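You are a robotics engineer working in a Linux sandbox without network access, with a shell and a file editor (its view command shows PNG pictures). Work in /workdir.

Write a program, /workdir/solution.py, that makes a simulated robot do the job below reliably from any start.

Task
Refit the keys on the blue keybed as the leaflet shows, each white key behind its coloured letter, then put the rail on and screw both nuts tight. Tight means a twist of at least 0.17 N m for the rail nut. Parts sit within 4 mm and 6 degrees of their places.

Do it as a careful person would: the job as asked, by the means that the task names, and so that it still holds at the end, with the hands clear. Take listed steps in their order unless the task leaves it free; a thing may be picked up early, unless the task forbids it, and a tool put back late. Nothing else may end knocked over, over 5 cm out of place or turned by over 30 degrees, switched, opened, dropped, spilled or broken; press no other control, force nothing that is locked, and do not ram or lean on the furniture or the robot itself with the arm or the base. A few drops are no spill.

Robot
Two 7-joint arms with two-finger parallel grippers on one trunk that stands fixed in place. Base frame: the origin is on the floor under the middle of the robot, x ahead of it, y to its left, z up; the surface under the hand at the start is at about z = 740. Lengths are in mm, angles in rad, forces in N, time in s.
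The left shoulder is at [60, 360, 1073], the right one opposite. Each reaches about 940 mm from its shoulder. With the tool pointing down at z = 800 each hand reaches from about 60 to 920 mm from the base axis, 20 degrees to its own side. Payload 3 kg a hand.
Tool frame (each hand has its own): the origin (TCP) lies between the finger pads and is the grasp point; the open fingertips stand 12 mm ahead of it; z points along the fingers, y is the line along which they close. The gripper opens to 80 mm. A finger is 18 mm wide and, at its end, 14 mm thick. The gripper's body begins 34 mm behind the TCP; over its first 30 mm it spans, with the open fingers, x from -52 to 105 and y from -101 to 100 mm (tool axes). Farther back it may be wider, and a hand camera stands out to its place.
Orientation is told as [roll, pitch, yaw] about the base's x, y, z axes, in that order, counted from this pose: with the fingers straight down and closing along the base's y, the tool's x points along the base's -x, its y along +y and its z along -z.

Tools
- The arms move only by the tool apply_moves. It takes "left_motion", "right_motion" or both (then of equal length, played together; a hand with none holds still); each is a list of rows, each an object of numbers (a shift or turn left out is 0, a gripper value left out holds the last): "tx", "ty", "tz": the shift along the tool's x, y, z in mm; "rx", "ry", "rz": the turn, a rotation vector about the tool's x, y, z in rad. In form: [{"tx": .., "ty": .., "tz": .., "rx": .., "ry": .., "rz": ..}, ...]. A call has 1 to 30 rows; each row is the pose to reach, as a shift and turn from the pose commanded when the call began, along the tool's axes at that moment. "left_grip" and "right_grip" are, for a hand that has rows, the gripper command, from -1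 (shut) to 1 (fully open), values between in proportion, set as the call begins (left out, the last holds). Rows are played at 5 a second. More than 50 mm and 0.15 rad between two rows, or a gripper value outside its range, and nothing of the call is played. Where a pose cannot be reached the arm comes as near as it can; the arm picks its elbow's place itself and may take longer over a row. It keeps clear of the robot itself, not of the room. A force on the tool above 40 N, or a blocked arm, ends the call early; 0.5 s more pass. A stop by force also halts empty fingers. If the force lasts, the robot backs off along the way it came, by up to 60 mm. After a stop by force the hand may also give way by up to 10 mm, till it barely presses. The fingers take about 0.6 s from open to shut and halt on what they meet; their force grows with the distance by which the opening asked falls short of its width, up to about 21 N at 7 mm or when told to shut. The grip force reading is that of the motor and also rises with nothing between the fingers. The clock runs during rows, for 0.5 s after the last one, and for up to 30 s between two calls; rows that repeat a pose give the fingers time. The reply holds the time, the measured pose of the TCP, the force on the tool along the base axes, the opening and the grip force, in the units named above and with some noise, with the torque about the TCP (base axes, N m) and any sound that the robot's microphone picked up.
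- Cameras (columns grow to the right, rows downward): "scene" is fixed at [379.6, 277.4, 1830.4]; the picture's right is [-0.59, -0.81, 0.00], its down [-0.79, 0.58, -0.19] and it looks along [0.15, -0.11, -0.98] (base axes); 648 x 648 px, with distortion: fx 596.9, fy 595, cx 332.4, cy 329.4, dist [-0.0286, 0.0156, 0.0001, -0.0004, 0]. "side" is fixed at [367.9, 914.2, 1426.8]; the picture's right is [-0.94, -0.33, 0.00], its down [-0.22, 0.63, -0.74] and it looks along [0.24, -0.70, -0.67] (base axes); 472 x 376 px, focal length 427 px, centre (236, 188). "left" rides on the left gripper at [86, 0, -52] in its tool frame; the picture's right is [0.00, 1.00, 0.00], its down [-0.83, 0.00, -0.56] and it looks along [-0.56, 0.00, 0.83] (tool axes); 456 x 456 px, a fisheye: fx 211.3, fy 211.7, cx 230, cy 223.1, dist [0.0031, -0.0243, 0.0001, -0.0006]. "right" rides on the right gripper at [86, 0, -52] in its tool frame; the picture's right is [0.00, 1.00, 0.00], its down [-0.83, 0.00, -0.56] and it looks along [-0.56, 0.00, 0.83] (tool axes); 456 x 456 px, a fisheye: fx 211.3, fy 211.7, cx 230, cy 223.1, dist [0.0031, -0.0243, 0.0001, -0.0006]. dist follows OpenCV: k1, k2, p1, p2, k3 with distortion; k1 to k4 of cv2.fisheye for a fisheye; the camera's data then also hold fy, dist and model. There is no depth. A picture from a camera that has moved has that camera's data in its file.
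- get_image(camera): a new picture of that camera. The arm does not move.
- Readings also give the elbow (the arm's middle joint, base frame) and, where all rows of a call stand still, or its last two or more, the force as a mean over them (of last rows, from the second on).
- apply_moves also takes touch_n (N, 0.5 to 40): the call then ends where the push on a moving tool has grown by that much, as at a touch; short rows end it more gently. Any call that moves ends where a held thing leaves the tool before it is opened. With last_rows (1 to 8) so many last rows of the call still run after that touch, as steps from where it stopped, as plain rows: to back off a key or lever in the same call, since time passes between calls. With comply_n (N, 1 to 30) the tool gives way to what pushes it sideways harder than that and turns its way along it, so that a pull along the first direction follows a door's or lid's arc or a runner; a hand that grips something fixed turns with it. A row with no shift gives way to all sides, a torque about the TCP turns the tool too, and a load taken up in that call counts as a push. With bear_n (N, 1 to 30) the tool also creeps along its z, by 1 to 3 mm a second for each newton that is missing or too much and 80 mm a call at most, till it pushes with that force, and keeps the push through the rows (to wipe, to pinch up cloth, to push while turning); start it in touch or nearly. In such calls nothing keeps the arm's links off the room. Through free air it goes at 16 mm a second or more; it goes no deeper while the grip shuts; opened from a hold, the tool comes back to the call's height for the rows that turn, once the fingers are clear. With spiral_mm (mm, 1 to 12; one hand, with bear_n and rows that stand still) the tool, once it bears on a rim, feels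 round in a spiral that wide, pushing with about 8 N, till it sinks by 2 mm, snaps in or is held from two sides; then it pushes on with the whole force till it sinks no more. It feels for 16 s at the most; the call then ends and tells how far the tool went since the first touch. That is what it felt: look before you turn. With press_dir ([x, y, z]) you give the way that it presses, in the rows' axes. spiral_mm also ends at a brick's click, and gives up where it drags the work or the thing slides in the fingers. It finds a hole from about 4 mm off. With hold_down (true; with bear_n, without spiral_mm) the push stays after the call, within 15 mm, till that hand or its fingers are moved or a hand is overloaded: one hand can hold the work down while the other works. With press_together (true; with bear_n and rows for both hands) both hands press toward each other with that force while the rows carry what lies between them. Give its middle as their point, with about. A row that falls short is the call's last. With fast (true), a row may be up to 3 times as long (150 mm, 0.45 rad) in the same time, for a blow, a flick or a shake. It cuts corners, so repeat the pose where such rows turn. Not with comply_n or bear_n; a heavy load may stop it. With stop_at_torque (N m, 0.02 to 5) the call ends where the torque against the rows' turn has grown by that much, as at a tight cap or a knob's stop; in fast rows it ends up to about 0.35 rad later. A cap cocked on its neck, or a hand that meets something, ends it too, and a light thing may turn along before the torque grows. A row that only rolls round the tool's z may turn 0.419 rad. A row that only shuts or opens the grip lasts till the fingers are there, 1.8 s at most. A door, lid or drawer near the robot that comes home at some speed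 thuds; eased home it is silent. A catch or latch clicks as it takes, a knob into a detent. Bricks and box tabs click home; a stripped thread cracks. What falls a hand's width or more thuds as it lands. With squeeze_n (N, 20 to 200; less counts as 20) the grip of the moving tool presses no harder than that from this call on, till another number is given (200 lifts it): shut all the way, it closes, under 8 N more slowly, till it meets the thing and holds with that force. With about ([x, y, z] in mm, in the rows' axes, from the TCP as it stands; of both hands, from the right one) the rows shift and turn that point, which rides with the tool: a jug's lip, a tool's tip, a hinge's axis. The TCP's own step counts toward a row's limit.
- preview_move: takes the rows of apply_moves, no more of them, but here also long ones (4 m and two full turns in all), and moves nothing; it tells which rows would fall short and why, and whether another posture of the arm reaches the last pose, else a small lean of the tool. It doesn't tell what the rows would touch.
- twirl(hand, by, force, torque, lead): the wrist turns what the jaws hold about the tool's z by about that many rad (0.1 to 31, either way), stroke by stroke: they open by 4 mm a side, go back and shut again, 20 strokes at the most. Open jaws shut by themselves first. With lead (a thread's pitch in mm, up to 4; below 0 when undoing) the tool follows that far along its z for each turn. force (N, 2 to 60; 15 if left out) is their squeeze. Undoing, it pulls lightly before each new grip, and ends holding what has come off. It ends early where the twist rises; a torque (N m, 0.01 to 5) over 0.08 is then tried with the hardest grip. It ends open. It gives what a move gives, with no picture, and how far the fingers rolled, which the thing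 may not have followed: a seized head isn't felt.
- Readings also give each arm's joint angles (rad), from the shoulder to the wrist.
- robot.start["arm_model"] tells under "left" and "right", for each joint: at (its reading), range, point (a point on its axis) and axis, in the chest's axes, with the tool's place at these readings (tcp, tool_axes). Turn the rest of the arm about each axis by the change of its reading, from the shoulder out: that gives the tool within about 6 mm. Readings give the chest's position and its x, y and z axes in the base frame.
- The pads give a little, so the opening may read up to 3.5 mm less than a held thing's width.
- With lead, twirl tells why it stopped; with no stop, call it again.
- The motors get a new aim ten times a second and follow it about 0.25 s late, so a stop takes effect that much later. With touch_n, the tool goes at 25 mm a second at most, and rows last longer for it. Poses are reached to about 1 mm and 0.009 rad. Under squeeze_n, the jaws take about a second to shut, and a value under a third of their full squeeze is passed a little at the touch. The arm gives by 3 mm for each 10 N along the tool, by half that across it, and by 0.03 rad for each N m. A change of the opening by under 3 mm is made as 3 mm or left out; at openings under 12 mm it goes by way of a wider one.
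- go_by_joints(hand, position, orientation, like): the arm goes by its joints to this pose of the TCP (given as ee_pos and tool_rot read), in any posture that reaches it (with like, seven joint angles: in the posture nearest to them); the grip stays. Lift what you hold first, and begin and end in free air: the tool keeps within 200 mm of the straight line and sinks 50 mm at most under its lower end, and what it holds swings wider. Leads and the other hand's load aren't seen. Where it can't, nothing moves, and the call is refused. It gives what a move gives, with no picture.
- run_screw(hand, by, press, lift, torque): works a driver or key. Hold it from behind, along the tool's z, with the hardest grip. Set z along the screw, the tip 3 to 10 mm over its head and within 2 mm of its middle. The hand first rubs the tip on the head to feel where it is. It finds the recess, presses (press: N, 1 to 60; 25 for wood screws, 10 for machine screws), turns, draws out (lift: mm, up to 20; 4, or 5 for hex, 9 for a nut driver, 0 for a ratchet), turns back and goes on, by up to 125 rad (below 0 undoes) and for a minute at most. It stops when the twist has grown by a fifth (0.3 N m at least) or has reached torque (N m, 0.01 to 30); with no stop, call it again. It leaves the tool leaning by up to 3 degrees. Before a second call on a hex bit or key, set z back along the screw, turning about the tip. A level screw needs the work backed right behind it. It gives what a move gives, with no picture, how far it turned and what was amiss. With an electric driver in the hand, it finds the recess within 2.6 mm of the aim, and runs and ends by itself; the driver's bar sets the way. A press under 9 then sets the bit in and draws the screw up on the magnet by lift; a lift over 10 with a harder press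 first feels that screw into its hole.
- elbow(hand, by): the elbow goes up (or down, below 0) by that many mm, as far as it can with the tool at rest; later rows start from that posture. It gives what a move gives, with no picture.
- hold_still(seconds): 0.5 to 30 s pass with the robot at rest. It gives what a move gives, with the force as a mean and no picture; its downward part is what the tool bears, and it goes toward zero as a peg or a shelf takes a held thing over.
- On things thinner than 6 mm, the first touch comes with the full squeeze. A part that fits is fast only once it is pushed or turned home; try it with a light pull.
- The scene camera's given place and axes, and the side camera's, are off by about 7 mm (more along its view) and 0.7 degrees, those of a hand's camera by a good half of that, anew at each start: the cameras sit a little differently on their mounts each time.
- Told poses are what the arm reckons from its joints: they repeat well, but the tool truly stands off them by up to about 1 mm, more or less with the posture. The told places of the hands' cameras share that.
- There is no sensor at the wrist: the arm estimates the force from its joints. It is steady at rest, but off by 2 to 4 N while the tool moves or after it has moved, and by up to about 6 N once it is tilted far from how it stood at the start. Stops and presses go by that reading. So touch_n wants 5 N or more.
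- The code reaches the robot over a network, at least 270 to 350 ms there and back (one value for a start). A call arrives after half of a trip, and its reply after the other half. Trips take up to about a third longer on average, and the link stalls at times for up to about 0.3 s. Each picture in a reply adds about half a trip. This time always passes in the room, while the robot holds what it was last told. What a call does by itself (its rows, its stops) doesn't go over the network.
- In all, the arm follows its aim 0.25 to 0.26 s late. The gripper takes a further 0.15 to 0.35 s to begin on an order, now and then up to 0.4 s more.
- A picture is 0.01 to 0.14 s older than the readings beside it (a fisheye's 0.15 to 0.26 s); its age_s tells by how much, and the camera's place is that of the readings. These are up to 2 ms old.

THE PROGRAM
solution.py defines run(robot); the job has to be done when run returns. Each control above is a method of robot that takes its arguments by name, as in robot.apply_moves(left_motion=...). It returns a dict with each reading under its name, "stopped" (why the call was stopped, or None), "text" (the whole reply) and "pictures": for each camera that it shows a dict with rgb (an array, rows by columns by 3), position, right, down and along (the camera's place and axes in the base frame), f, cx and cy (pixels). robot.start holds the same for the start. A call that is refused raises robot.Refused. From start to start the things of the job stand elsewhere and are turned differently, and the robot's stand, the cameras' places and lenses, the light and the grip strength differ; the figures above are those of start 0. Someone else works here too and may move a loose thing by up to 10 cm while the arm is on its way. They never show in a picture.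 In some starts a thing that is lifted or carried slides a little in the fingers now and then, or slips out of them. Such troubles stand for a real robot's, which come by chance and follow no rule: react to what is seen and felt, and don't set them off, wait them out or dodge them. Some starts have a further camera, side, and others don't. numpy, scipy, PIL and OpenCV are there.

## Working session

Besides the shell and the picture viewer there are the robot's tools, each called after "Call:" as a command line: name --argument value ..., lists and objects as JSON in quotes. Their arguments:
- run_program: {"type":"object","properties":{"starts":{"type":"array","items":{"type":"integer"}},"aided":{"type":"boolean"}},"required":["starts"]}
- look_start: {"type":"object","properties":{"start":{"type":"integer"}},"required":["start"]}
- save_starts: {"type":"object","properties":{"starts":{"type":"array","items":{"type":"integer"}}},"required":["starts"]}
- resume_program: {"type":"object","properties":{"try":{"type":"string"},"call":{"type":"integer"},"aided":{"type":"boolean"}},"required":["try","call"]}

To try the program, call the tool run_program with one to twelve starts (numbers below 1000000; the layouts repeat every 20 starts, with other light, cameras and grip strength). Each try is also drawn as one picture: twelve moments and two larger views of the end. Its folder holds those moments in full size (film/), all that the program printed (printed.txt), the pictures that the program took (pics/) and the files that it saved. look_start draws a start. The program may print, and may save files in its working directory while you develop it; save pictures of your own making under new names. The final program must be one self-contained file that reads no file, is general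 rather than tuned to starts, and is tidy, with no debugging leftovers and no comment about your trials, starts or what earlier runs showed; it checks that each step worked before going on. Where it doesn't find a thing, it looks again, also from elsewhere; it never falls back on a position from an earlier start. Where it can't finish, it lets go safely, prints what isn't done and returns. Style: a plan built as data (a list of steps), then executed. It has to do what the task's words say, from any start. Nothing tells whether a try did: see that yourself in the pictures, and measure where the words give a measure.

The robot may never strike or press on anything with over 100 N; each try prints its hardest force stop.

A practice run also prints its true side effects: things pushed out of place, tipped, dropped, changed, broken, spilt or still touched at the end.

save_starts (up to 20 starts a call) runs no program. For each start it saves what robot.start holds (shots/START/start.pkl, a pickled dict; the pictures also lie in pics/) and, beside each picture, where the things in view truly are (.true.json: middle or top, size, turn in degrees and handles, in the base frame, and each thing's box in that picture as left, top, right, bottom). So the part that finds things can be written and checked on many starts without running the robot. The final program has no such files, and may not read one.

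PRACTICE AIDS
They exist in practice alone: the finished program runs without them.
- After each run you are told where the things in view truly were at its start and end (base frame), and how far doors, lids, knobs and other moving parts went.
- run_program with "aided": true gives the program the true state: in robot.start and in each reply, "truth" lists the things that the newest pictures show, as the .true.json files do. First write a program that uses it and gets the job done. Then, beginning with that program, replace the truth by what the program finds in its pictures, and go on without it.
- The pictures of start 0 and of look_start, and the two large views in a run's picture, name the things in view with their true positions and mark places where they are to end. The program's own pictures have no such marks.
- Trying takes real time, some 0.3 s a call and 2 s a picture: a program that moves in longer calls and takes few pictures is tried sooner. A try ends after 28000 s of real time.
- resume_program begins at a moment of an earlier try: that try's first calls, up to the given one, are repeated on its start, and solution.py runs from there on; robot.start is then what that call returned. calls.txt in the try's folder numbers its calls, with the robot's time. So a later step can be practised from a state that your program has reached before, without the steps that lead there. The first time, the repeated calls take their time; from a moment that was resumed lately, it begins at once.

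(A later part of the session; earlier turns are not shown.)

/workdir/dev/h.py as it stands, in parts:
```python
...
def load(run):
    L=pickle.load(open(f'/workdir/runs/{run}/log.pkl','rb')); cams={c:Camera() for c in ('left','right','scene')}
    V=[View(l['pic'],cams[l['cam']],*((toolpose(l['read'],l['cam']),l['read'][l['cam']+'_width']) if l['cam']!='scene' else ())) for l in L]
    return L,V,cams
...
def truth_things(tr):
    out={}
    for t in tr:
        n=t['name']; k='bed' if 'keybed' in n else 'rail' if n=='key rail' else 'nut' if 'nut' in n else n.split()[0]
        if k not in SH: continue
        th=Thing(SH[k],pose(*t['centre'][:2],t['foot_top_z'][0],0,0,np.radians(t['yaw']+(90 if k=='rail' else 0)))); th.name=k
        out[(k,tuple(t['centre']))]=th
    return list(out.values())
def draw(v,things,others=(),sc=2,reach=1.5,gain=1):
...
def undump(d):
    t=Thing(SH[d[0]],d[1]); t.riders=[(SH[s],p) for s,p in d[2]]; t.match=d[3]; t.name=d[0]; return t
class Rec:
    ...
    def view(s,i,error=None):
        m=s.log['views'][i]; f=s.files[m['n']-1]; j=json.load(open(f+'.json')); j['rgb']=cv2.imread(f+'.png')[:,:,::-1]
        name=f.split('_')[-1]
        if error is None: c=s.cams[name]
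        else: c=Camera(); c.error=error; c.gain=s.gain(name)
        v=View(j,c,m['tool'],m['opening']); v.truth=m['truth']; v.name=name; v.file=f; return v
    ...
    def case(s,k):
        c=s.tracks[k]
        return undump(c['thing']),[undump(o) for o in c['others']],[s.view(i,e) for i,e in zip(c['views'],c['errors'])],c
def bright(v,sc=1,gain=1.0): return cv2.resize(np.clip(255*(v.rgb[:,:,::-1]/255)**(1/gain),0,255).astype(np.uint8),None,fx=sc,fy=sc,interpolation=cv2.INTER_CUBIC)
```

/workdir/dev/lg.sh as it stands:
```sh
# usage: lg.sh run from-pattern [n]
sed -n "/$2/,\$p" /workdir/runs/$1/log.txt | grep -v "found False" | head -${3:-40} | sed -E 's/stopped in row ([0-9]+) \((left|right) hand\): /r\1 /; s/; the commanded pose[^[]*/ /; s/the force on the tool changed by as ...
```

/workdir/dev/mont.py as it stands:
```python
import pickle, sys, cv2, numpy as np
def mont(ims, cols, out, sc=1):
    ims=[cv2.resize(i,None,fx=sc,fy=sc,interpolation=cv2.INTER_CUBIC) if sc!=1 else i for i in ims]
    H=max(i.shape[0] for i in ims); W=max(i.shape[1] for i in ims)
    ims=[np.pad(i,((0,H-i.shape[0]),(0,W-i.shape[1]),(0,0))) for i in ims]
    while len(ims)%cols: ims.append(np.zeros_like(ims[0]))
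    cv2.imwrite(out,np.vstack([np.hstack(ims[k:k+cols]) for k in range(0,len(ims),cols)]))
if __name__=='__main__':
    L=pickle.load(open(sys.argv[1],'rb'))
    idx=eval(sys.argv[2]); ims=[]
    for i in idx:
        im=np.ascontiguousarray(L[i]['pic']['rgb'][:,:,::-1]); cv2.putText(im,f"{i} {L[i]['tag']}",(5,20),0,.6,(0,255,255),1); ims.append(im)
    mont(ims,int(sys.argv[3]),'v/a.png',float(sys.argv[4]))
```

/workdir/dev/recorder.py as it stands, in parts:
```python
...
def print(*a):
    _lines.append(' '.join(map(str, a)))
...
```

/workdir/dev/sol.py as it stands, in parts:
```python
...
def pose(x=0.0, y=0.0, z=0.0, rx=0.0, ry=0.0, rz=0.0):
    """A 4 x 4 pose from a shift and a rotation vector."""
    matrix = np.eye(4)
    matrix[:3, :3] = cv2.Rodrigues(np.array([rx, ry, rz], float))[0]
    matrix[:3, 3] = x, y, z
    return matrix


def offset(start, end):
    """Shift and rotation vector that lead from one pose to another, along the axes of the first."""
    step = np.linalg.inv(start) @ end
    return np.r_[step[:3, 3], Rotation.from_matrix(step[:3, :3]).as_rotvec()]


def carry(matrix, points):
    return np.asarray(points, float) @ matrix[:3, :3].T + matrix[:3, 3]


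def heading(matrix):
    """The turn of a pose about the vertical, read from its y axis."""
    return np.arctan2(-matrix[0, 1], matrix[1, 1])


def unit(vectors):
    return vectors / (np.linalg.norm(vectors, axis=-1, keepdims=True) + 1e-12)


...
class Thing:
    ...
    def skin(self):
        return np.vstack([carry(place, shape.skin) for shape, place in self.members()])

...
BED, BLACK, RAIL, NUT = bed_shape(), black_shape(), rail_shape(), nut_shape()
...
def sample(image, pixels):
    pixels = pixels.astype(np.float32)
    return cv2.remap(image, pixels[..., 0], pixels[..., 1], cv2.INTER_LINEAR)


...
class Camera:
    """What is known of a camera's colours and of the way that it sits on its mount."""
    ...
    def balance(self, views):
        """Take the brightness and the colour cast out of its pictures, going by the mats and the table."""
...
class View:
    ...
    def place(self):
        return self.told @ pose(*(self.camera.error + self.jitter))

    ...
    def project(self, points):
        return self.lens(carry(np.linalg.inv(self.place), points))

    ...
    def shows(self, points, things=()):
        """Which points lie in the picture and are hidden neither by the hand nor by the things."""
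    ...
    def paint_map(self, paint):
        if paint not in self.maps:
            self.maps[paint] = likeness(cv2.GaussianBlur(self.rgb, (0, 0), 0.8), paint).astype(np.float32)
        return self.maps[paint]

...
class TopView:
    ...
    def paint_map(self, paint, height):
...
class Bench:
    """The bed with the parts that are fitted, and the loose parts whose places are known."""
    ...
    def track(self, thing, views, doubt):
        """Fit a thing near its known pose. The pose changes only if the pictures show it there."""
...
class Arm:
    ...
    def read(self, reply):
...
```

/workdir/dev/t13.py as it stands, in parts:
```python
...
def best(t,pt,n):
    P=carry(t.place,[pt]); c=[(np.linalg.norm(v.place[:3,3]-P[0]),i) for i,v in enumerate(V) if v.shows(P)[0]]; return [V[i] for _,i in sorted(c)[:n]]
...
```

View /workdir/v/a.png

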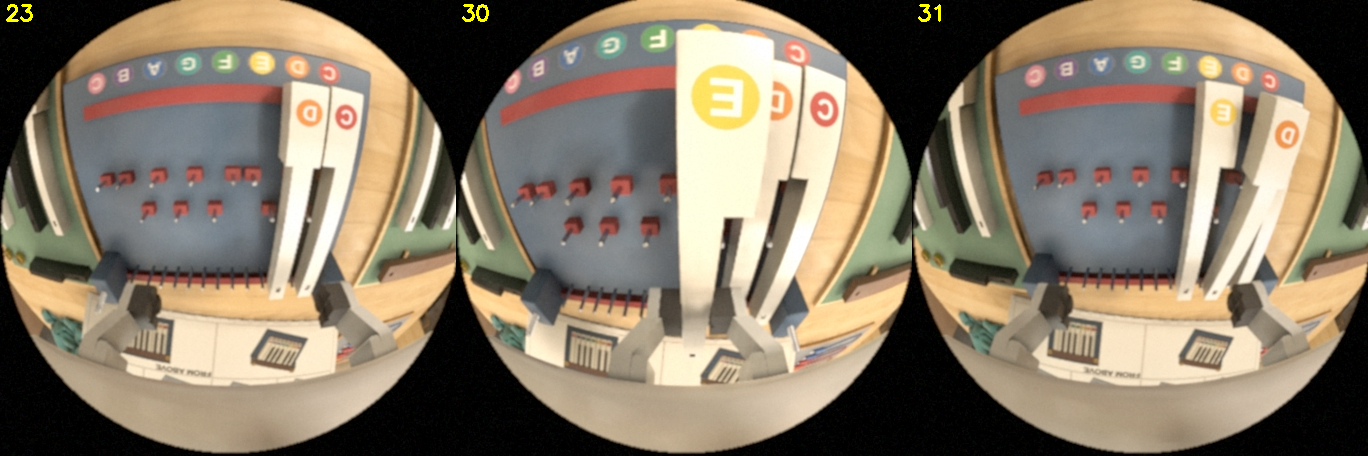

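```bash
cd /workdir; bash dev/lg.sh 011_start19 "put the rail" 56
```

```text
put the rail on 0 455
 pick left moved [-0.785 -0.641 -0.116 0 0 0.003] match 0.95 hold [0. 0. -14.5 0. 0. -1.57] spare 65
 between [-0.439 0.273 0.441 0 0.027 0.001] 0.94
 held [-0.082 -0.21 0.665 0 0 0.009] 0.77 bed [1.378 -0.563 0.207 0 0 0.002] 0.8
 STOP left [681.3 137.8 837. ] r2 touch [-1.5, -1.0, 0.5]
 STOP left [682. 140. 812.7] r2 it sank and bears again, or is held from two sides [-2.3, -1.4, 1.1]
 spiral clock: 493.6 | left_ee_pos: [682.0, 140.0, 812.7] | left_tool_rot: [0.0, 0.035, -1.695] | left_force: [-2.3, -1.4, 1.1] | left_mean force: [-1
 down: rise -1.5 left 1.5 F [-2.3, -1.4, 1.1]
 seated True 0.6 [0.091 -0.756 0.289 0 0 0.001] miss [0.2 0.8 0.5] bed 0.79
put the left nut on 0 500
 pick left moved [-1.997 -0.39 0.255 -0. 0 0. ] match 0.93 hold [0. 0. -17.28 0.31 0.31 -1.55] spare 21
 between [0.231 -0.264 0.644 0 0 -1.049] 0.85
 held [-0.163 -1.594 0.979 -0.018 0 -0. ] 0.81 bed [0.285 -0.058 -0.109 -0. 0. 0. ] 0.75
 STOP left [696.2 244.5 839.3] r2 touch [-2.0, -0.1, 1.5]
 STOP left [696.2 246.7 833.1] r2 it sank and bears again, or is held from two sides [-1.0, -0.2, 2.0]
 spiral clock: 535.5 | left_ee_pos: [696.2, 246.7, 833.1] | left_tool_rot: [0.0, 0.386, -0.127] | left_force: [-1.0, -0.2, 2.0] | left_mean force: [-2
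 down: rise 4.5 left 2.5 F [-1.0, -0.2, 2.0]
 seated True 0.81 [-0.271 -0.672 0.85 0 0 0. ] miss [0.3 0.7 0.9] bed 0.75
put the right nut on 0 540
 pick right moved [-0.306 0.91 0.018 -0. 0 -0. ] match 0.88 hold [0. 0. -15.5 0. 0. -1.57] spare 179
 between [-0.134 0.338 0.828 0 0.012 1.642] 0.72
 held [-1.089 -0.829 1.565 0 0 0. ] 0.79 bed [-1.489 0.57 0 -0. -0. -0.003] 0.62
 held [-0.409 -1.583 1.136 0 0 0. ] 0.88 bed [-0.196 -0.244 0.378 0. -0. 0. ] 0.61
 STOP right [669.3 32.2 831.5] r2 touch [0.6, -0.5, 2.2]
 down: rise 4.5 left 3.0 F [0.6, -0.5, 2.2]
 seated True 0.74 [0.383 -0.733 0.863 0 0 -0. ] miss [0.4 0.7 0.9] bed 0.78
screw the left nut tight 0 572
 seated True 0.86 [0.239 -1.008 0.369 0.012 0 -0. ] miss [0.2 1. 0.4] bed 0.76
 twirl clock: 651.7 | left_ee_pos: [695.3, 246.3, 830.3] | left_tool_rot: [-0.007, 0.016, 2.227] | left 19.548 [1.844 -0.726 -2.734] []
 twirl clock: 712.0 | left_ee_pos: [695.0, 246.6, 829.2] | left_tool_rot: [0.0, 0.024, 2.22] | left_for 15.708 [1.544 -0.426 -3.834] []
 seated True 0.83 [0.469 0.022 -5.425 0.024 -0.029 -0.008] miss [0.5 0. 5.4] bed 0.76
 STOP left [694.3 245.4 827.9] the twist at the wrist rose to the torque asked for [-1.3, -0.2, 1.4]
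 twirl clock: 746.3 | left_ee_pos: [694.3, 245.4, 827.9] | left_tool_rot: [0.0, -0.007, -2.115] | left_ 2.531 [0.925 -1.134 0.44 ] []
 seated True 0.79 [-0.128 -0.014 -0.372 0 0 0. ] miss [0.1 0. 0.4] bed 0.77
 STOP left [695. 246.2 829. ] the twist at the wrist rose to the torque asked for [-2.2, -0.1, 2.3]
 twirl clock: 798.8 | left_ee_pos: [695.0, 246.2, 829.0] | left_tool_rot: [0.0, 0.007, -1.363] | left_f 5.306 [1.574 -0.309 1.715] []
 seated True 0.74 [0.174 -0.441 0.108 -0. 0 -0. ] miss [0.2 0.4 0.1] bed 0.76
 STOP left [694.8 246.4 827.4] the twist at the wrist rose to the torque asked for [-1.8, 0.6, 1.4]
 twirl clock: 863.1 | left_ee_pos: [694.8, 246.4, 827.4] | left_tool_rot: [-0.004, 0.005, -0.562] | lef 7.505 [2.013 -0.32 0.147] []
 seated True 0.79 [-0.093 -0.41 0.308 0 0 0. ] miss [0.1 0.4 0.3] bed 0.76
 STOP left [694.7 247.2 829.2] the twist at the wrist rose to the torque asked for [-1.4, -0.1, 1.6]
 twirl clock: 942.2 | left_ee_pos: [694.7, 247.2, 829.2] | left_tool_rot: [-0.004, 0.003, 0.927] | left 12.462 [2.567 -0.051 1.83 ] []
 seated True 0.75 [-0.017 0.118 -0.143 0 0 0. ] miss [0. 0.1 0.1] bed 0.76
 STOP left [694.9 247.3 828.6] the twist at the wrist rose to the torque asked for [-1.4, 1.1, 1.3]
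 twirl clock: 992.6 | left_ee_pos: [694.9, 247.3, 828.6] | left_tool_rot: [-0.003, 0.002, -1.431] | lef 5.201 [2.085 -0.336 1.258] []
 seated True 0.79 [-0.202 -0.138 0.093 0 0 0. ] miss [0.2 0.1 0.1] bed 0.76
 STOP left [694.6 247.1 828.1] the twist at the wrist rose to the torque asked for [-2.2, -0.1, 0.2]
 twirl clock: 1045.4 | left_ee_pos: [694.6, 247.1, 828.1] | left_tool_rot: [-0.002, 0.002, -3.02] | lef 6.283 [1.605 -0.617 0.682] []
 seated True 0.83 [0.086 -0.16 0.084 0 0 0. ] miss [0.1 0.2 0.1] bed 0.76
 STOP left [695.1 247.4 828.8] the twist at the wrist rose to the torque asked for [-1.2, -0.1, 0.2]
 twirl clock: 1078.6 | left_ee_pos: [695.1, 247.4, 828.8] | left_tool_rot: [0.0, 0.007, -1.463] | left_ 1.623 [2.097 -0.285 1.267] []
screw the left nut tight: the nut does not come tight
screw the left nut tight 1 1079
 seated True 0.79 [-0. -0.058 0 0 0 0. ] miss [0. 0.1 0. ] bed 0.74
 STOP left [692.4 247.2 827.7] the twist at the wrist rose to the torque asked for [-1.6, -1.2, 0.9]
 twirl clock: 1106.3 | left_ee_pos: [692.4, 247.2, 827.7] | left_tool_rot: [0.0, -0.009, 0.117] | left_ 0.663 [-0.614 -0.297 0.28 ] []
```

```bash
cd /workdir; cat > dev/t23.py <<'E'
# statistics of track cases vs truth
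from h import *
import collections
S=collections.defaultdict(list)
for run in sys.argv[1:]:
    r=Rec(run)
    for k,c in enumerate(r.tracks):
        if len(c['views'])!=1: continue
        tr=r.log['views'][c['views'][0]]['truth']
        if not tr: continue
        name=c['thing'][0]; T=[t for t in truth_things(tr) if t.name==name]
        if not T: continue
        p0=c['thing'][1]; t=min(T,key=lambda t:np.linalg.norm(t.place[:3,3]-p0[:3,3]))
        d0=np.linalg.norm(t.place[:3,3]-p0[:3,3])
        kind=undump(c['thing']).shape.kind
        by=c['by']
        if kind=='bed': by='bed'+('-held' if r.log['views'][c['views'][0]]['opening']<40 else '-open')
        if by=='pick' and r.log['views'][c['views'][0]]['opening']<60: by='between'
        if d0<5: S[kind,by].append((c['after'][3],c['ok'],*(c['after'][1][:3,3]-t.place[:3,3]),run,k))
for key,L in sorted(S.items()):
    a=np.array([l[:5] for l in L],float); ok=a[:,1]>0
    print(key,len(L),'ok',ok.sum(),'match',np.percentile(a[:,0],[0,10,50]).round(2),'dz %.1f+-%.1f'%(a[ok,4].mean(),a[ok,4].std()),[(l[5][9:],l[6],round(float(l[0]),2)) for l in L if not l[1]][:7])
E
python3 dev/t23.py 011_start{0,1,7,19,2,4,13,14}
```

```text
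('bed', 'bed-held') 114 ok 114 match [0.6  0.72 0.81] dz -0.8+-1.0 []
('bed', 'bed-open') 122 ok 122 match [0.6  0.69 0.78] dz -0.7+-0.9 []
('black', 'between') 32 ok 30 match [0.51 0.58 0.79] dz -0.8+-1.3 [('0', 88, 0.52), ('0', 109, 0.51)]
('black', 'pick') 30 ok 30 match [0.65 0.71 0.78] dz -0.7+-1.1 []
('black', 'see_held') 28 ok 22 match [0.31 0.52 0.65] dz -0.0+-1.5 [('0', 102, 0.51), ('0', 106, 0.46), ('0', 116, 0.54), ('7', 57, 0.53), ('7', 68, 0.31), ('14', 81, 0.52)]
('black', 'see_seated') 16 ok 14 match [0.43 0.55 0.61] dz -0.3+-1.3 [('0', 98, 0.43), ('7', 53, 0.53)]
('nut', 'between') 1 ok 1 match [0.85 0.85 0.85] dz 0.1+-0.0 []
('nut', 'pick') 1 ok 1 match [0.93 0.93 0.93] dz -0.5+-0.0 []
('nut', 'see_held') 1 ok 1 match [0.81 0.81 0.81] dz 0.4+-0.0 []
('nut', 'see_seated') 46 ok 46 match [0.71 0.74 0.79] dz 1.5+-0.5 []
('rail', 'between') 3 ok 3 match [0.66 0.66 0.66] dz -1.6+-1.1 []
('rail', 'pick') 3 ok 3 match [0.95 0.95 0.95] dz -1.8+-0.9 []
('rail', 'see_held') 3 ok 2 match [0.58 0.59 0.63] dz -0.4+-0.8 [('13', 98, 0.58)]
('rail', 'see_seated') 2 ok 2 match [0.6  0.61 0.64] dz -1.6+-1.4 []
('white', 'between') 49 ok 49 match [0.75 0.88 0.94] dz -0.6+-1.0 []
('white', 'pick') 52 ok 52 match [0.85 0.95 0.95] dz -0.7+-1.0 []
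('white', 'see_held') 57 ok 57 match [0.7  0.78 0.84] dz -0.0+-1.2 []
('white', 'see_seated') 47 ok 47 match [0.9  0.94 0.94] dz -0.9+-1.0 []
```

```bash
cd /workdir; cat > dev/cs.py <<'E'
# usage: cs.py run:k ... -> montage of track cases redone with the present code (crop round the thing)
from h import *
ims=[]; R={}
for a in sys.argv[1:]:
    run,k=a.split(':'); r=R.setdefault(run,None) or Rec(run); R[run]=r
    t,others,V,c=r.case(int(k))
    for v,i in zip(V,c['views']): v.camera.gain=r.log['views'][i]['gain']
    b=Bench(); b.bed=next((o for o in others if o.shape is BED),t); b.loose=[o for o in others+[t] if o.shape is not BED]
    p0=t.place; ok=b.track(t,V,c['doubt']); print(a,c['by'],ok,round(t.match,2),offset(p0,t.place).round(2))
    im=draw(V[0],[t],others,sc=2,gain=1.5); px=V[0].project(t.skin()).clip(0,455)*2
    m=((px.min(0)+px.max(0))/2).astype(int).clip(225,912-225); im=im[m[1]-225:m[1]+225,m[0]-225:m[0]+225].copy()
    cv2.putText(im,a[-8:],(5,20),0,0.7,(0,255,255),2); ims.append(im)
n=min(3,len(ims))
while len(ims)%n: ims.append(ims[0]*0)
cv2.imwrite('/workdir/v/a.png',np.vstack([np.hstack(ims[i:i+n]) for i in range(0,len(ims),n)]))
E
python3 dev/cs.py 011_start0:98 011_start7:53 011_start0:102 011_start7:68 011_start13:98 011_start0:88
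```

```text
011_start0:98 see_seated False 0.43 [ 0. -0.  0. -0. -0.  0.]
011_start7:53 see_seated False 0.53 [ 0. -0.  0.  0. -0. -0.]
011_start0:102 see_held False 0.51 [ 0.  0.  0.  0. -0.  0.]
011_start7:68 see_held False 0.31 [ 0.  0.  0. -0.  0.  0.]
011_start13:98 see_held False 0.58 [ 0.  0.  0.  0. -0.  0.]
011_start0:88 pick False 0.52 [0. 0. 0. 0. 0. 0.]
```

View /workdir/v/a.png

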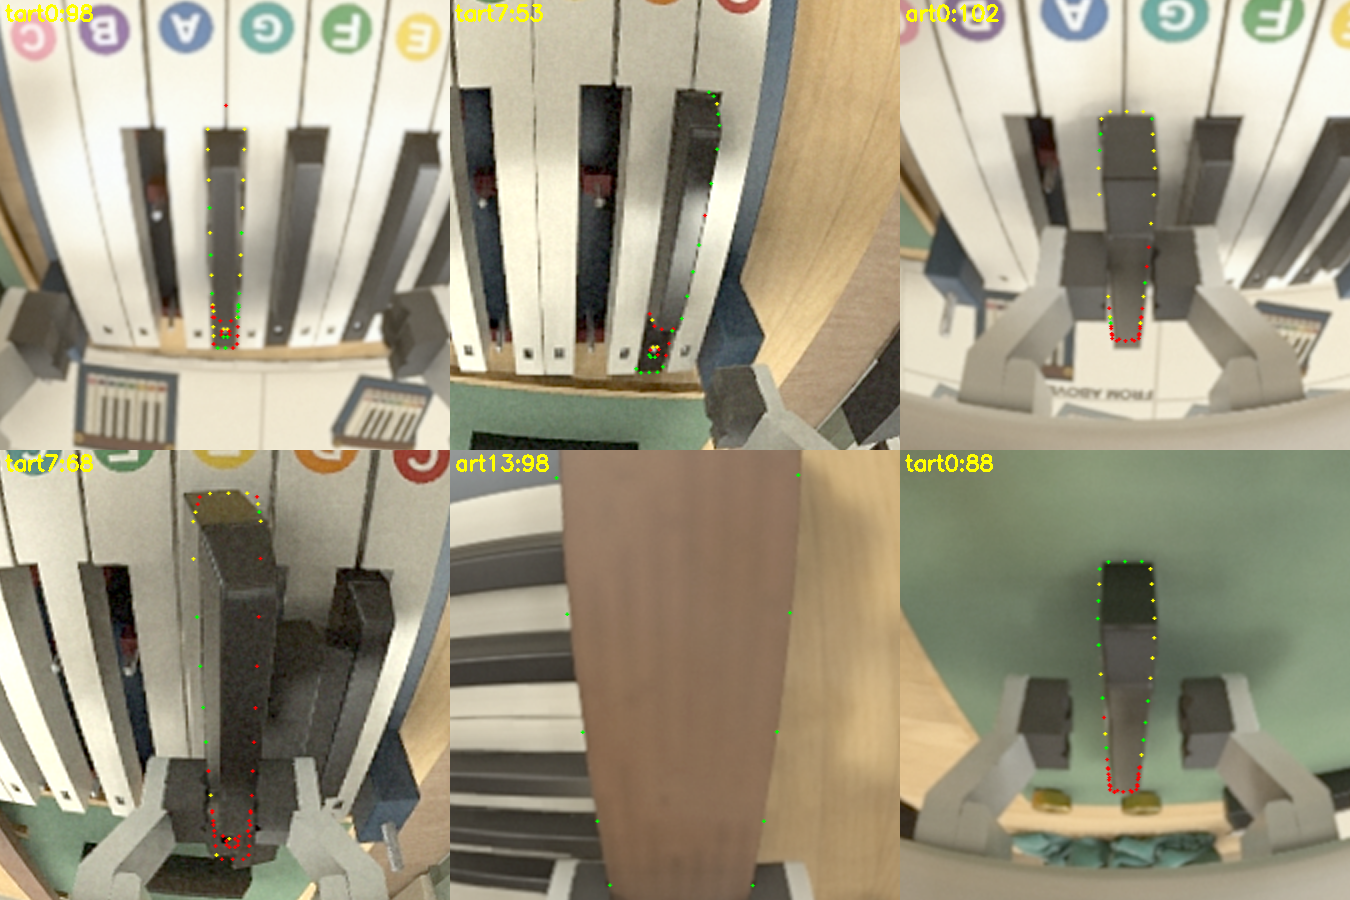

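```bash
cd /workdir; grep -H -B3 "left the tool" runs/0{08,09,10,11}*/log.txt runs/00[2-8]*/printed.txt 2>/dev/null | grep -E "left the tool|pick" | sed -E 's/stopped in row ([0-9]+) \((left|right) hand\): /r\1 /; s/; the commanded pose[^[]*/ /; s/runs\///; s/\/log.txt//; s/ +/ /g' | cut -c1-170; python3 - <<'E'
import sys; sys.path.insert(0,'/workdir/dev')
from h import *
r=Rec('011_start7'); print([t for t in r.log['views'][-1]['truth'] if 'black' in t['name']][:2])
E
```

```text
011_start13- pick right moved [-0.056 0.446 0.381 0.001 -0.002 0.007] match 0.75 hold [ 0. -45. -34.1 0. 0. -1.57] spare 14
011_start13: STOP right [ 811.1 -171.1 861.7] r5 the held thing left the tool [-0.7, -1.0, 0.2]
011_start13- pick right moved [ 0.539 0.177 -0.161 0. 0.001 -0. ] match 0.74 hold [ 0. -33. -34.1 0. 0. -1.57] spare 17
011_start13: STOP right [ 831. -215.3 860.9] r4 the held thing left the tool [0.7, 0.1, 0.1]
011_start4: STOP left [669.3 207.1 854.3] r11 the held thing left the tool [0.8, -2.1, 0.3]
011_start7: STOP right [502.4 156.9 822.4] r4 the held thing left the tool [0.4, 0.6, -0.9]
004_start19/printed.txt:right go [ 672. -217. 834.] err [-0.2 0.2 -0.5] [0. 0. 0.003] F [-0.3, 0.6, -0.4] w 0.0 16.3 r3 the held thing left the tool [] t 135.7 2.2
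005_start19/printed.txt:right go [ 672. -217. 874.] err [ 0. 0. -23.7] [-0.004 -0.002 -0.003] F [1.2, 0.1, 1.8] w 0.0 16.5 r4 the held thing left the tool [] t 135.0 1.7
[{'name': 'black key', 'centre': [529.0, 568.0, 764.0], 'size': [12.0, 128.0, 31.0], 'yaw': -90.0, 'tilt': 0, 'foot_top_z': [749.0, 780.0]}, {'name': 'black key', 'centre': [463.0, 228.0, 783.0], 'size': [12.0, 128.0, 31.0], 'yaw': 6.0, 'tilt': 5, 'foot_top_z': [767.0, 799.0]}]
```

```bash
cd /workdir; bash dev/lg.sh 011_start13 "black key" 200 | grep -vE "^ (between|held|down|pick|seated True|found True (white|nut))" | head -50
```

```text
fit the black key C sharp 0 372
fit the black key D sharp 0 396
fit the black key F sharp 0 421
fit the black key G sharp 0 446
 STOP right [677.6 97.6 810.6] r2 touch [1.1, -0.2, -0.5]
fit the black key A sharp 0 479
 STOP right [811.1 -171.1 861.7] r5 the held thing left the tool [-0.7, -1.0, 0.2]
fit the black key A sharp: the part slipped out of the fingers
fit the black key A sharp 1 493
 look again [811.1 -171.1 861.7]
 found True black [831. -185. 747.] 0.93 0.8
 STOP right [831. -215.3 860.9] r4 the held thing left the tool [0.7, 0.1, 0.1]
fit the black key A sharp: the part slipped out of the fingers
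fit the black key A sharp 2 517
 look again [831. -215.3 860.9]
 found True black [833. -187. 747.] 0.94 0.81
put the rail on 0 557
put the rail on: the part is not to be seen in the fingers
put the rail on 1 583
 STOP left [828. 399.4 770.2] r4 touch [0.3, 1.5, 1.6]
 STOP left [772.7 104.2 825. ] r3 touch [1.6, 1.1, -1.3]
 STOP left [774.8 104.3 811.5] r2 it sank and bears again, or is held from two sides [-1.1, 1.0, 1.8]
 spiral clock: 628.3 | left_ee_pos: [774.8, 104.3, 811.5] | left_tool_rot: [-0.005, 0.021, -1.744] | left_force: [-1.1, 1.0, 1.8] | left_mean force: [
put the rail on: the part does not sit on its seat
put the rail on 2 635
 look again [774.446 104.069 796.913]
 look again None
put the rail on: the part is not to be seen
put the rail on 3 697
 look again None
put the rail on: the part is not to be seen
put the rail on 4 752
 look again None
put the rail on: the part is not to be seen
put the rail on 5 809
put the rail on: the right arm cannot reach its aim
Not done: put the rail on; put the left nut on; put the right nut on; screw the left nut tight; screw the right nut tight
```

```bash
cd /workdir; python3 - <<'E'
import sys; sys.path.insert(0,'/workdir/dev')
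from h import *
r=Rec('011_start19'); last=None
print({t['name'] for v in r.log['views'] for t in v['truth'] or []})
for i,v in enumerate(r.log['views']):
    d=[t for t in v['truth'] or [] if 'tee' in t['name']]
    if d and (last is None or np.abs(np.subtract(d[0]['centre'],last)).max()>3):
        print(i,v['step'],None if v['tool'] is None else v['tool'][:3,3].round(),d[0]['centre'],d[0]['size'],d[0]['yaw'],d[0]['foot_top_z']); last=d[0]['centre']
E
python3 - <<'E'
import cv2,glob
f=sorted(glob.glob('/workdir/runs/011_start19/film/*.png')); print(f[0],f[-1]); a=[cv2.imread(x) for x in (f[0],f[-1])]; print(a[0].shape)
import numpy as np
cv2.imwrite('/workdir/v/a.png',np.hstack(a))
E
```

```text
{'teal dot key', 'red dot key', 'purple dot key', 'blue keybed', 'green dot key', 'orange dot key', 'blue dot key', 'yellow dot key', 'key rail', 'rail nut', 'black key', 'pink dot key'}
/workdir/runs/011_start19/film/00_0s.png /workdir/runs/011_start19/film/11_2743s.png
(400, 640, 3)
```

View /workdir/v/a.png

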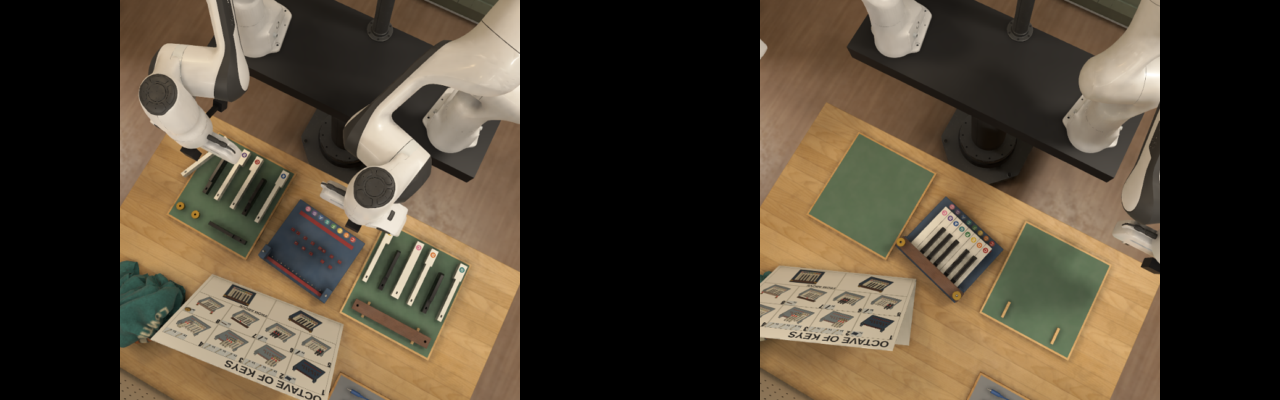

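```bash
cd /workdir; python3 - <<'E'
import cv2,glob,numpy as np
f=sorted(glob.glob('/workdir/runs/011_start19/film/*.png')); print([x.split('/')[-1] for x in f])
a=[cv2.imread(x)[:,120:520] for x in f[1:5]]
s=cv2.imread('/workdir/start0/pics/000_side.png'); s=cv2.resize(s,(1004,800))
cv2.imwrite('/workdir/v/a.png',np.hstack([np.vstack([np.hstack(a[:2]),np.hstack(a[2:])]),s]))
E
ls shots | head -30 | tr '\n' ' '; ls shots/19 shots/19/pics
```

```text
['00_0s.png', '01_50s.png', '02_129s.png', '03_202s.png', '04_316s.png', '05_494s.png', '06_752s.png', '07_1045s.png', '08_1344s.png', '09_1758s.png', '10_2236s.png', '11_2743s.png']
0 1 10 11 12 13 14 15 16 17 18 19 2 3 4 5 6 7 8 9 shots/19:
pics
start.pkl

shots/19/pics:
000_left.json
000_left.png
000_left.true.json
000_right.json
000_right.png
000_right.true.json
000_scene.json
000_scene.png
000_scene.true.json
000_side.json
000_side.png
000_side.true.json
```

View /workdir/v/a.png

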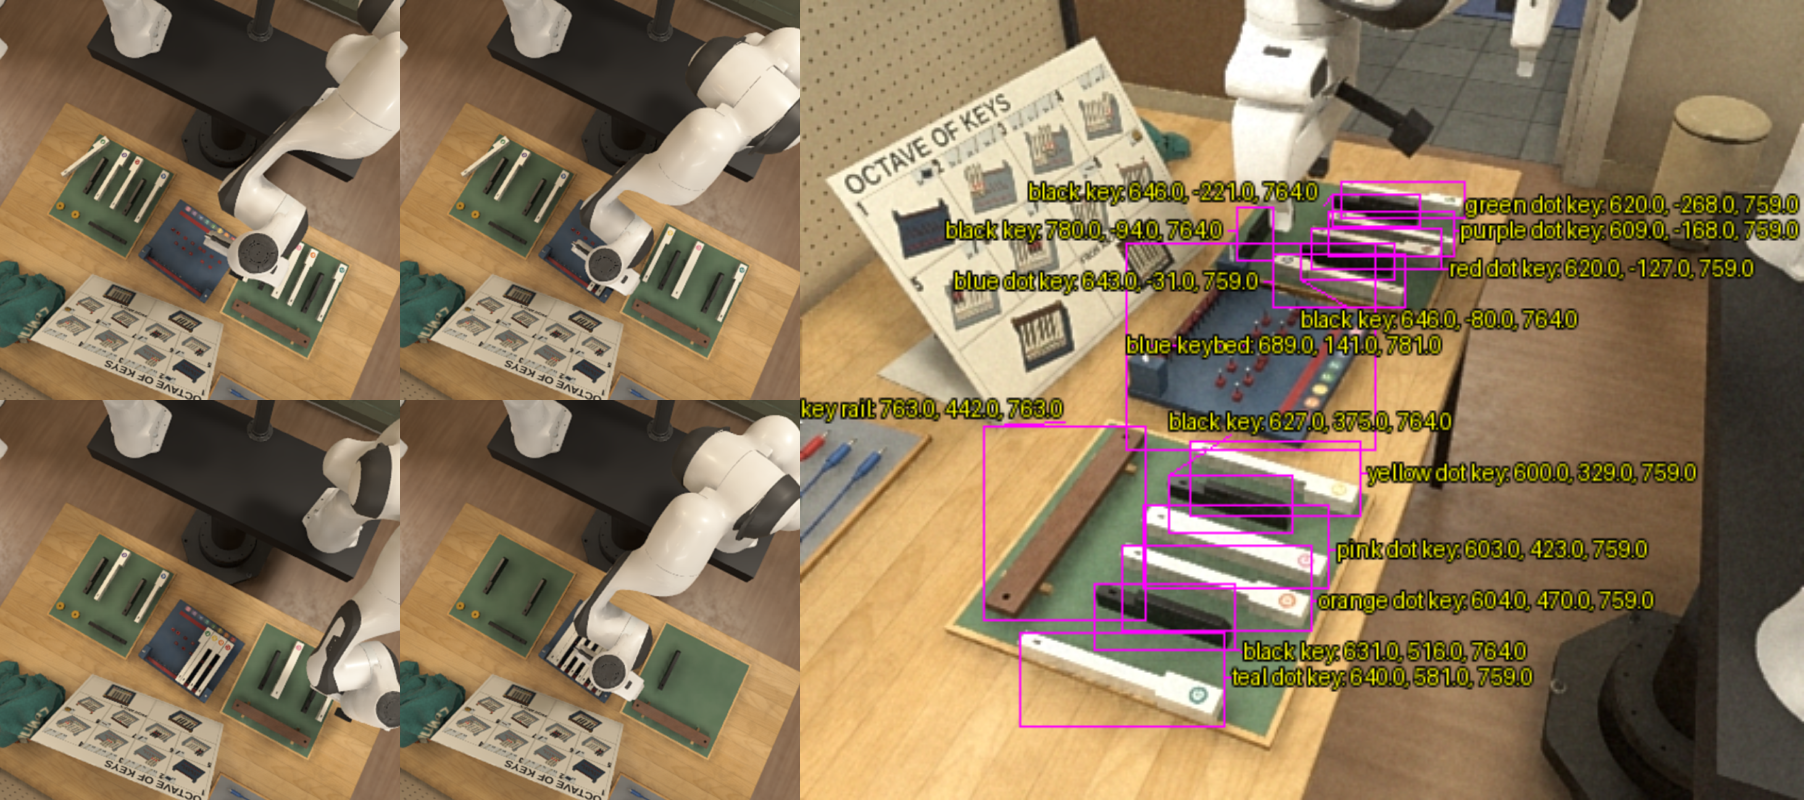

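```bash
cd /workdir; python3 - <<'E'
import cv2,glob,numpy as np
f=sorted(glob.glob('/workdir/runs/011_start19/film/*.png'))
a=[cv2.imread(x)[:,120:520] for x in f[5:8]]
s=[cv2.resize(cv2.imread(f'/workdir/shots/{k}/pics/000_scene.png'),(600,600)) for k in (19,7)]
cv2.imwrite('/workdir/v/a.png',np.vstack([np.hstack(a),np.hstack(s)]))
E
for k in $(seq 0 19); do ls shots/$k/pics | grep -c side.png; done | tr '\n' ' '; python3 -c "
import json; print({t['name'] for t in json.load(open('/workdir/shots/19/pics/000_scene.true.json'))} if isinstance(json.load(open('/workdir/shots/19/pics/000_scene.true.json')),list) else json.load(open('/workdir/shots/19/pics/000_scene.true.json')).keys())"
```

```text
1 1 1 1 1 1 1 1 1 1 1 1 1 1 1 1 1 1 1 1 dict_keys(['time_s', 'things'])
```

View /workdir/v/a.png

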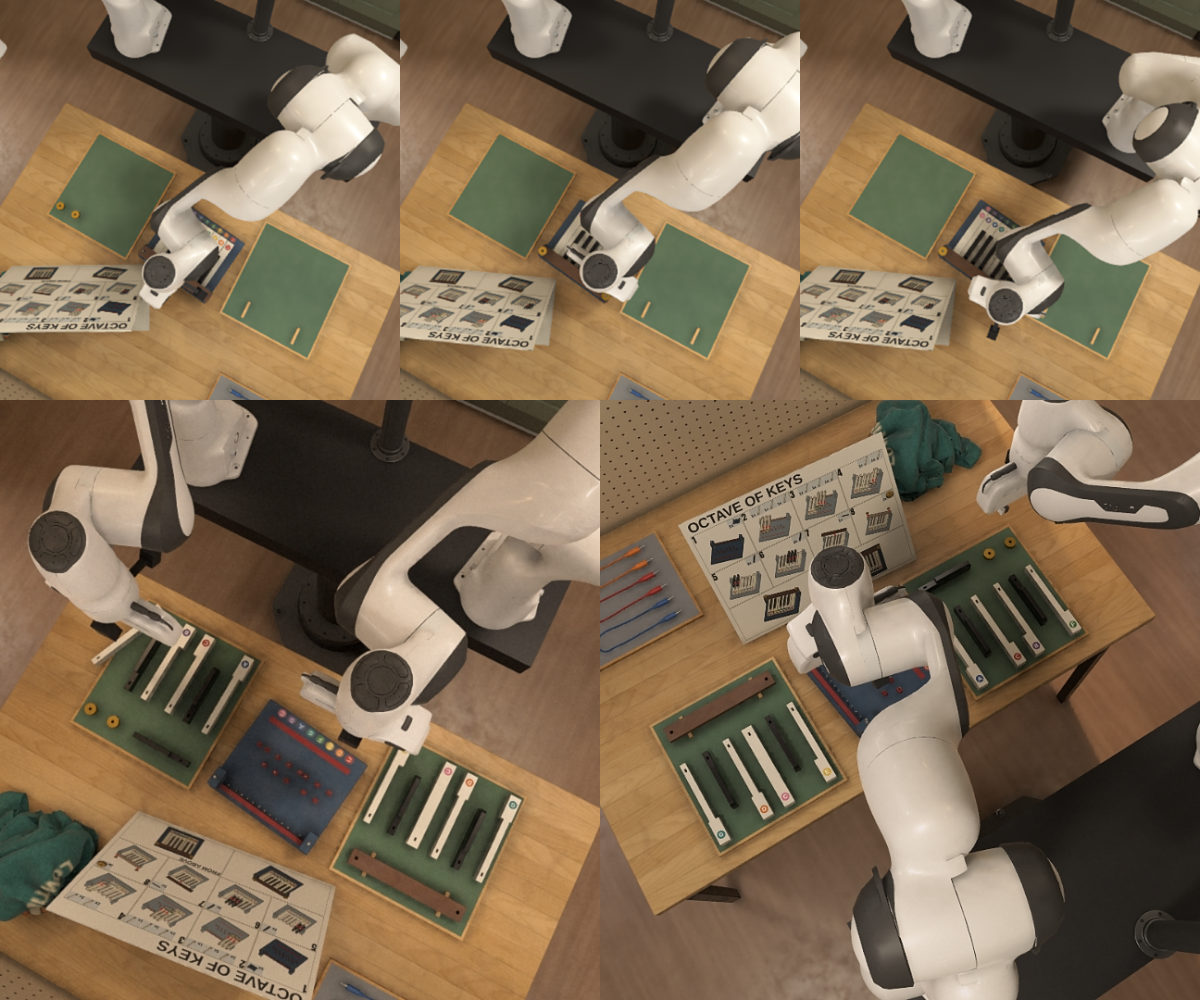

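```bash
cd /workdir; cat > dev/t24.py <<'E'
# leaflet: fit a leaning rectangle to the paper mask in scene + side pictures
from h import *
from scipy.optimize import least_squares, minimize
def corners(p):
    x,y,yaw,tilt,W,H,z0=p
    T=pose(x,y,740+z0,rz=yaw)
    return carry(T,[(0,W/2,0),(0,-W/2,0),(H*np.cos(tilt),-W/2,H*np.sin(tilt)),(H*np.cos(tilt),W/2,H*np.sin(tilt))])
ims=[]
for k in range(20):
    S=pickle.load(open(f'/workdir/shots/{k}/start.pkl','rb'))
    V=[View(S['pictures'][c],Camera()) for c in ('scene','side','left','right')]
    tr=json.load(open(f'/workdir/shots/{k}/pics/000_scene.true.json'))['things']+json.load(open(f'/workdir/shots/{k}/pics/000_side.true.json'))['things']
    bed=[t for t in tr if 'keybed' in t['name']][0]
    for v in V: v.camera.balance([v])
    M=[cv2.GaussianBlur(v.paint_map('white'),(0,0),1.5) for v in V]
    def score(p):
        c=corners(p); s=0
        t=np.linspace(0.03,0.97,40)[:,None]; mid=c.mean(0)
        P=np.vstack([c[i]*(1-t)+c[(i+1)%4]*t for i in range(4)])
        nrm=np.vstack([np.repeat(unit((c[i]+c[(i+1)%4])/2-mid)[None],40,0) for i in range(4)])
        for v,m in zip(V,M):
            a=v.project(P-nrm*4); b=v.project(P+nrm*4); ok=v.shows(P)
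            s+=((sample(m,a[None])[0]-sample(m,b[None])[0])*ok).sum()
        return s
    rng=np.random.default_rng(0); best=None
    for rep in range(3):
        p=np.array([bed['centre'][0]+160,bed['centre'][1],0,0.9,420,297,2.]); sg=np.array([30,50,0.12,0.08,0,0,0]); 
        for it in range(9):
            c=p+rng.normal(size=(150,7))*sg; c[0]=p; sc=np.array([score(q) for q in c]); p=c[sc.argmax()]; sg=sg*0.62
            if it==3: sg[4:6]=8
        if best is None or sc.max()>best[0]: best=sc.max(),p
    p=best[1]; B=pose(*bed['centre'][:2],740,rz=np.radians(bed['yaw'])); c=carry(np.linalg.inv(B),corners(p))
    print(k,round(best[0]),p.round(2),'bed',bed['centre'][:2],bed['yaw'],'base corners in bed frame',c[:2,:2].round().ravel())
    if k in (0,4,7,19):
        im=bright(V[0]); cv2.polylines(im,[V[0].project(corners(p)).astype(np.int32)],True,(0,0,255),1); ims.append(cv2.resize(im,(400,400)))
cv2.imwrite('/workdir/v/a.png',np.hstack(ims))
E
time python3 dev/t24.py
```

```text
0 164 [884.2  128.01  -0.15   1.   425.39 297.3    2.  ] bed [689.0, 141.0] -94.0 base corners in bed frame [-213.  213.  211.  178.]
1 231 [921.52 205.68  -0.15   1.08 418.39 304.78   2.  ] bed [749.0, 195.0] -95.0 base corners in bed frame [-234.  184.  183.  158.]
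2 151 [802.05 -29.26   0.01   1.05 422.6  302.3    2.  ] bed [651.0, 1.0] -96.0 base corners in bed frame [-196.  129.  224.  178.]
3 168 [934.51  33.69  -0.01   1.   423.09 297.68   2.  ] bed [717.0, 44.0] -92.0 base corners in bed frame [-209.  212.  214.  223.]
4 184 [931.74  -7.21  -0.13   0.97 430.05 297.61   2.  ] bed [748.0, -14.0] -92.0 base corners in bed frame [-227.  203.  201.  164.]
5 178 [809.7   99.29   0.03   1.03 421.83 298.56   2.  ] bed [658.0, 86.0] -91.0 base corners in bed frame [-227.  141.  195.  162.]
6 218 [812.73  24.54  -0.08   1.05 420.77 305.61   2.  ] bed [626.0, 61.0] -90.0 base corners in bed frame [-173.  204.  246.  169.]
7 170 [764.43 200.55  -0.04   0.96 425.43 291.98   2.  ] bed [587.0, 198.0] 8.0 base corners in bed frame [ 214.  187.  138. -231.]
8 121 [876.77  53.89  -0.06   0.92 423.93 288.94   2.  ] bed [659.0, 51.0] -99.0 base corners in bed frame [-248.  194.  174.  236.]
9 155 [779.91 168.88   0.1    0.88 426.75 280.59   2.  ] bed [584.0, 203.0] -95.0 base corners in bed frame [-193.  159.  227.  237.]
10 196 [768.88 159.67  -0.02   1.06 416.47 307.92   2.  ] bed [604.0, 151.0] -81.0 base corners in bed frame [-188.  200.  222.  128.]
11 204 [773.27 203.04  -0.01   1.01 421.03 295.67   2.  ] bed [604.0, 214.0] -88.0 base corners in bed frame [-193.  178.  227.  159.]
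12 179 [791.4   22.04  -0.12   1.08 412.48 302.88   2.  ] bed [560.0, -17.0] -91.0 base corners in bed frame [-248.  251.  162.  210.]
13 184 [929.55  78.53   0.05   1.06 424.76 305.57   2.  ] bed [738.0, 111.0] -93.0 base corners in bed frame [-189.  171.  234.  215.]
14 185 [898.25  12.04   0.07   1.03 423.04 296.37   2.  ] bed [704.0, 35.0] -90.0 base corners in bed frame [-188.  180.  234.  208.]
15 238 [870.62  57.16   0.08   1.07 418.33 306.47   2.  ] bed [692.0, 101.0] -88.0 base corners in bed frame [-159.  168.  259.  186.]
16 174 [759.55  38.37  -0.08   1.05 413.61 298.96   2.  ] bed [555.0, 59.0] -95.0 base corners in bed frame [-204.  204.  210.  207.]
17 154 [905.64  71.38   0.01   1.05 424.77 304.39   2.  ] bed [676.0, 100.0] -87.0 base corners in bed frame [-172.  237.  253.  219.]
18 140 [784.44 114.69   0.07   1.04 408.37 300.3    2.  ] bed [602.0, 150.0] -92.0 base corners in bed frame [-174.  162.  232.  205.]
19 195 [767.79 120.85   0.13   1.03 419.76 298.39   2.  ] bed [601.0, 149.0] -97.0 base corners in bed frame [-196.  117.  211.  221.]
real	1m5.391s
user	1m4.845s
sys	0m0.337s
```

View /workdir/v/a.png

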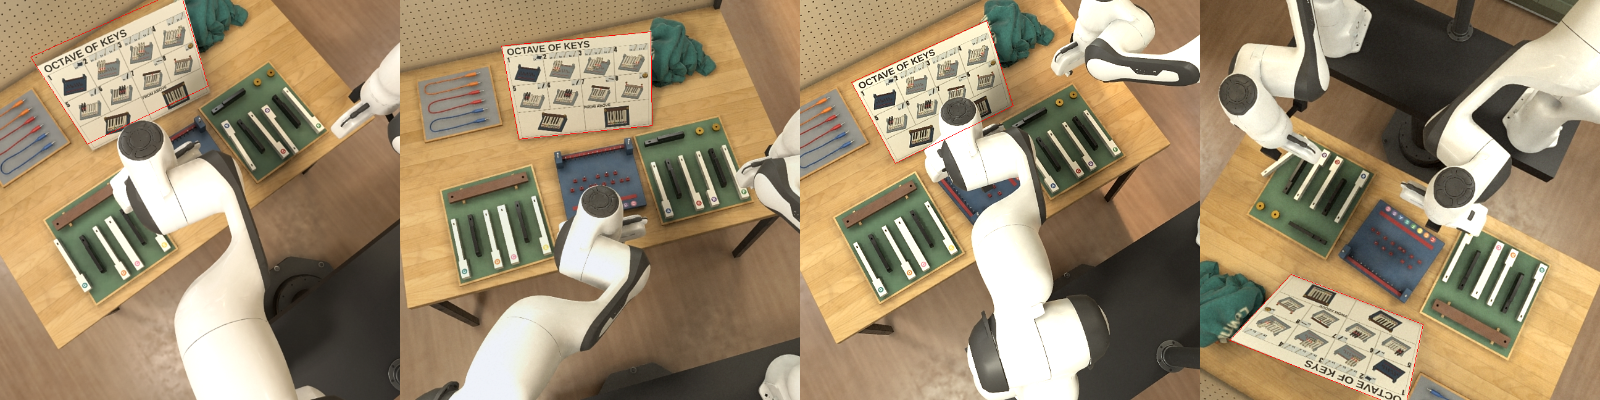

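```bash
cd /workdir; python3 - <<'E'
import sys; sys.path.insert(0,'/workdir/dev')
from h import *
ims=[]
for run in ('011_start1','011_start2'):
    r=Rec(run); n=len(r.log['views']); 
    L=open(f'/workdir/runs/{run}/log.txt').read().splitlines(); i=[k for k,l in enumerate(L) if 'met something' in l or 'not between' in l or 'not where' in l][0]; print('\n'.join(l[:120] for l in L[i-3:i+9]))
    v=r.view(n-2); T=truth_things(v.truth); print([(t.name,t.place[:2,3],round(heading(t.place),2)) for t in T if t.name!='bed'])
    ims.append(bright(v,1,1.3))
cv2.imwrite('/workdir/v/a.png',np.hstack(ims))
E
```

```text
fit the white key F 0 180
  pick left moved [-0.094  0.778 -0.467 -0.     0.     0.001] match 0.95 hold [  5.04 -26.   -24.82  -0.19  -0.19  -1.56
  STOP left [ 644.  -213.8  783.1] stopped in row 4 (left hand): the force on the tool changed by as much as was asked; 
fit the white key F: the fingers met something beside the part
fit the white key F 1 190
  look again [ 668.655 -218.145  747.211]
  found True white [ 716. -200.  746.] 0.95 0.96
fit the white key F: the part cannot be reached
fit the white key F 2 210
fit the white key F: the part cannot be reached
fit the white key F 3 227
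fit the white key F: the part cannot be reached
[('red', array([744., 279.]), np.float64(-1.71)), ('black', array([671., 578.]), np.float64(-1.54)), ('orange', array([741., 256.]), np.float64(-1.71)), ('black', array([696., -30.]), np.float64(-1.57)), ('yellow', array([738., 232.]), np.float64(-1.71)), ('green', array([ 717., -200.]), np.float64(-1.57)), ('black', array([675., 437.]), np.float64(-1.54)), ('teal', array([644., 625.]), np.float64(-1.54)), ('black', array([ 696., -171.]), np.float64(-1.57)), ('blue', array([670.,  17.]), np.float64(-1.57)), ('black', array([830., -44.]), np.float64(-0.0)), ('purple', array([ 670., -124.]), np.float64(-1.57)), ('pink', array([648., 484.]), np.float64(-1.54)), ('rail', array([807., 512.]), np.float64(0.03)), ('nut', array([ 830., -160.]), np.float64(-1.57))]
fit the white key C 0 57
  pick right moved [-0.247  0.096 -0.105  0.     0.     0.   ] match 0.95 hold [  4.7   10.   -23.5    0.     0.    -1.5
  STOP right [ 581.5 -271.9  781.4] stopped in row 4 (right hand): the force on the tool changed by as much as was asked
fit the white key C: the fingers met something beside the part
fit the white key C 1 98
  look again [ 570.688 -276.536  748.491]
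  found True white [ 593. -256.  748.] 0.95 0.92
fit the white key C: the part cannot be reached
fit the white key C 2 113
fit the white key C: the part cannot be reached
fit the white key C 3 144
fit the white key C: the part cannot be reached
[('red', array([ 592., -256.]), np.float64(-1.59)), ('black', array([596., 370.]), np.float64(-1.57)), ('orange', array([570., 323.]), np.float64(-1.57)), ('black', array([ 596., -230.]), np.float64(-1.57)), ('yellow', array([570., 182.]), np.float64(-1.57)), ('green', array([ 571., -420.]), np.float64(1.45)), ('black', array([596., 229.]), np.float64(-1.57)), ('teal', array([570., 417.]), np.float64(-1.57)), ('black', array([ 596., -371.]), np.float64(-1.57)), ('blue', array([ 570., -183.]), np.float64(-1.57)), ('black', array([ 730., -244.]), np.float64(-0.0)), ('purple', array([ 570., -324.]), np.float64(-1.57)), ('pink', array([570., 276.]), np.float64(-1.57)), ('rail', array([730., 300.]), np.float64(-0.0)), ('nut', array([ 730., -360.]), np.float64(-1.57))]
```

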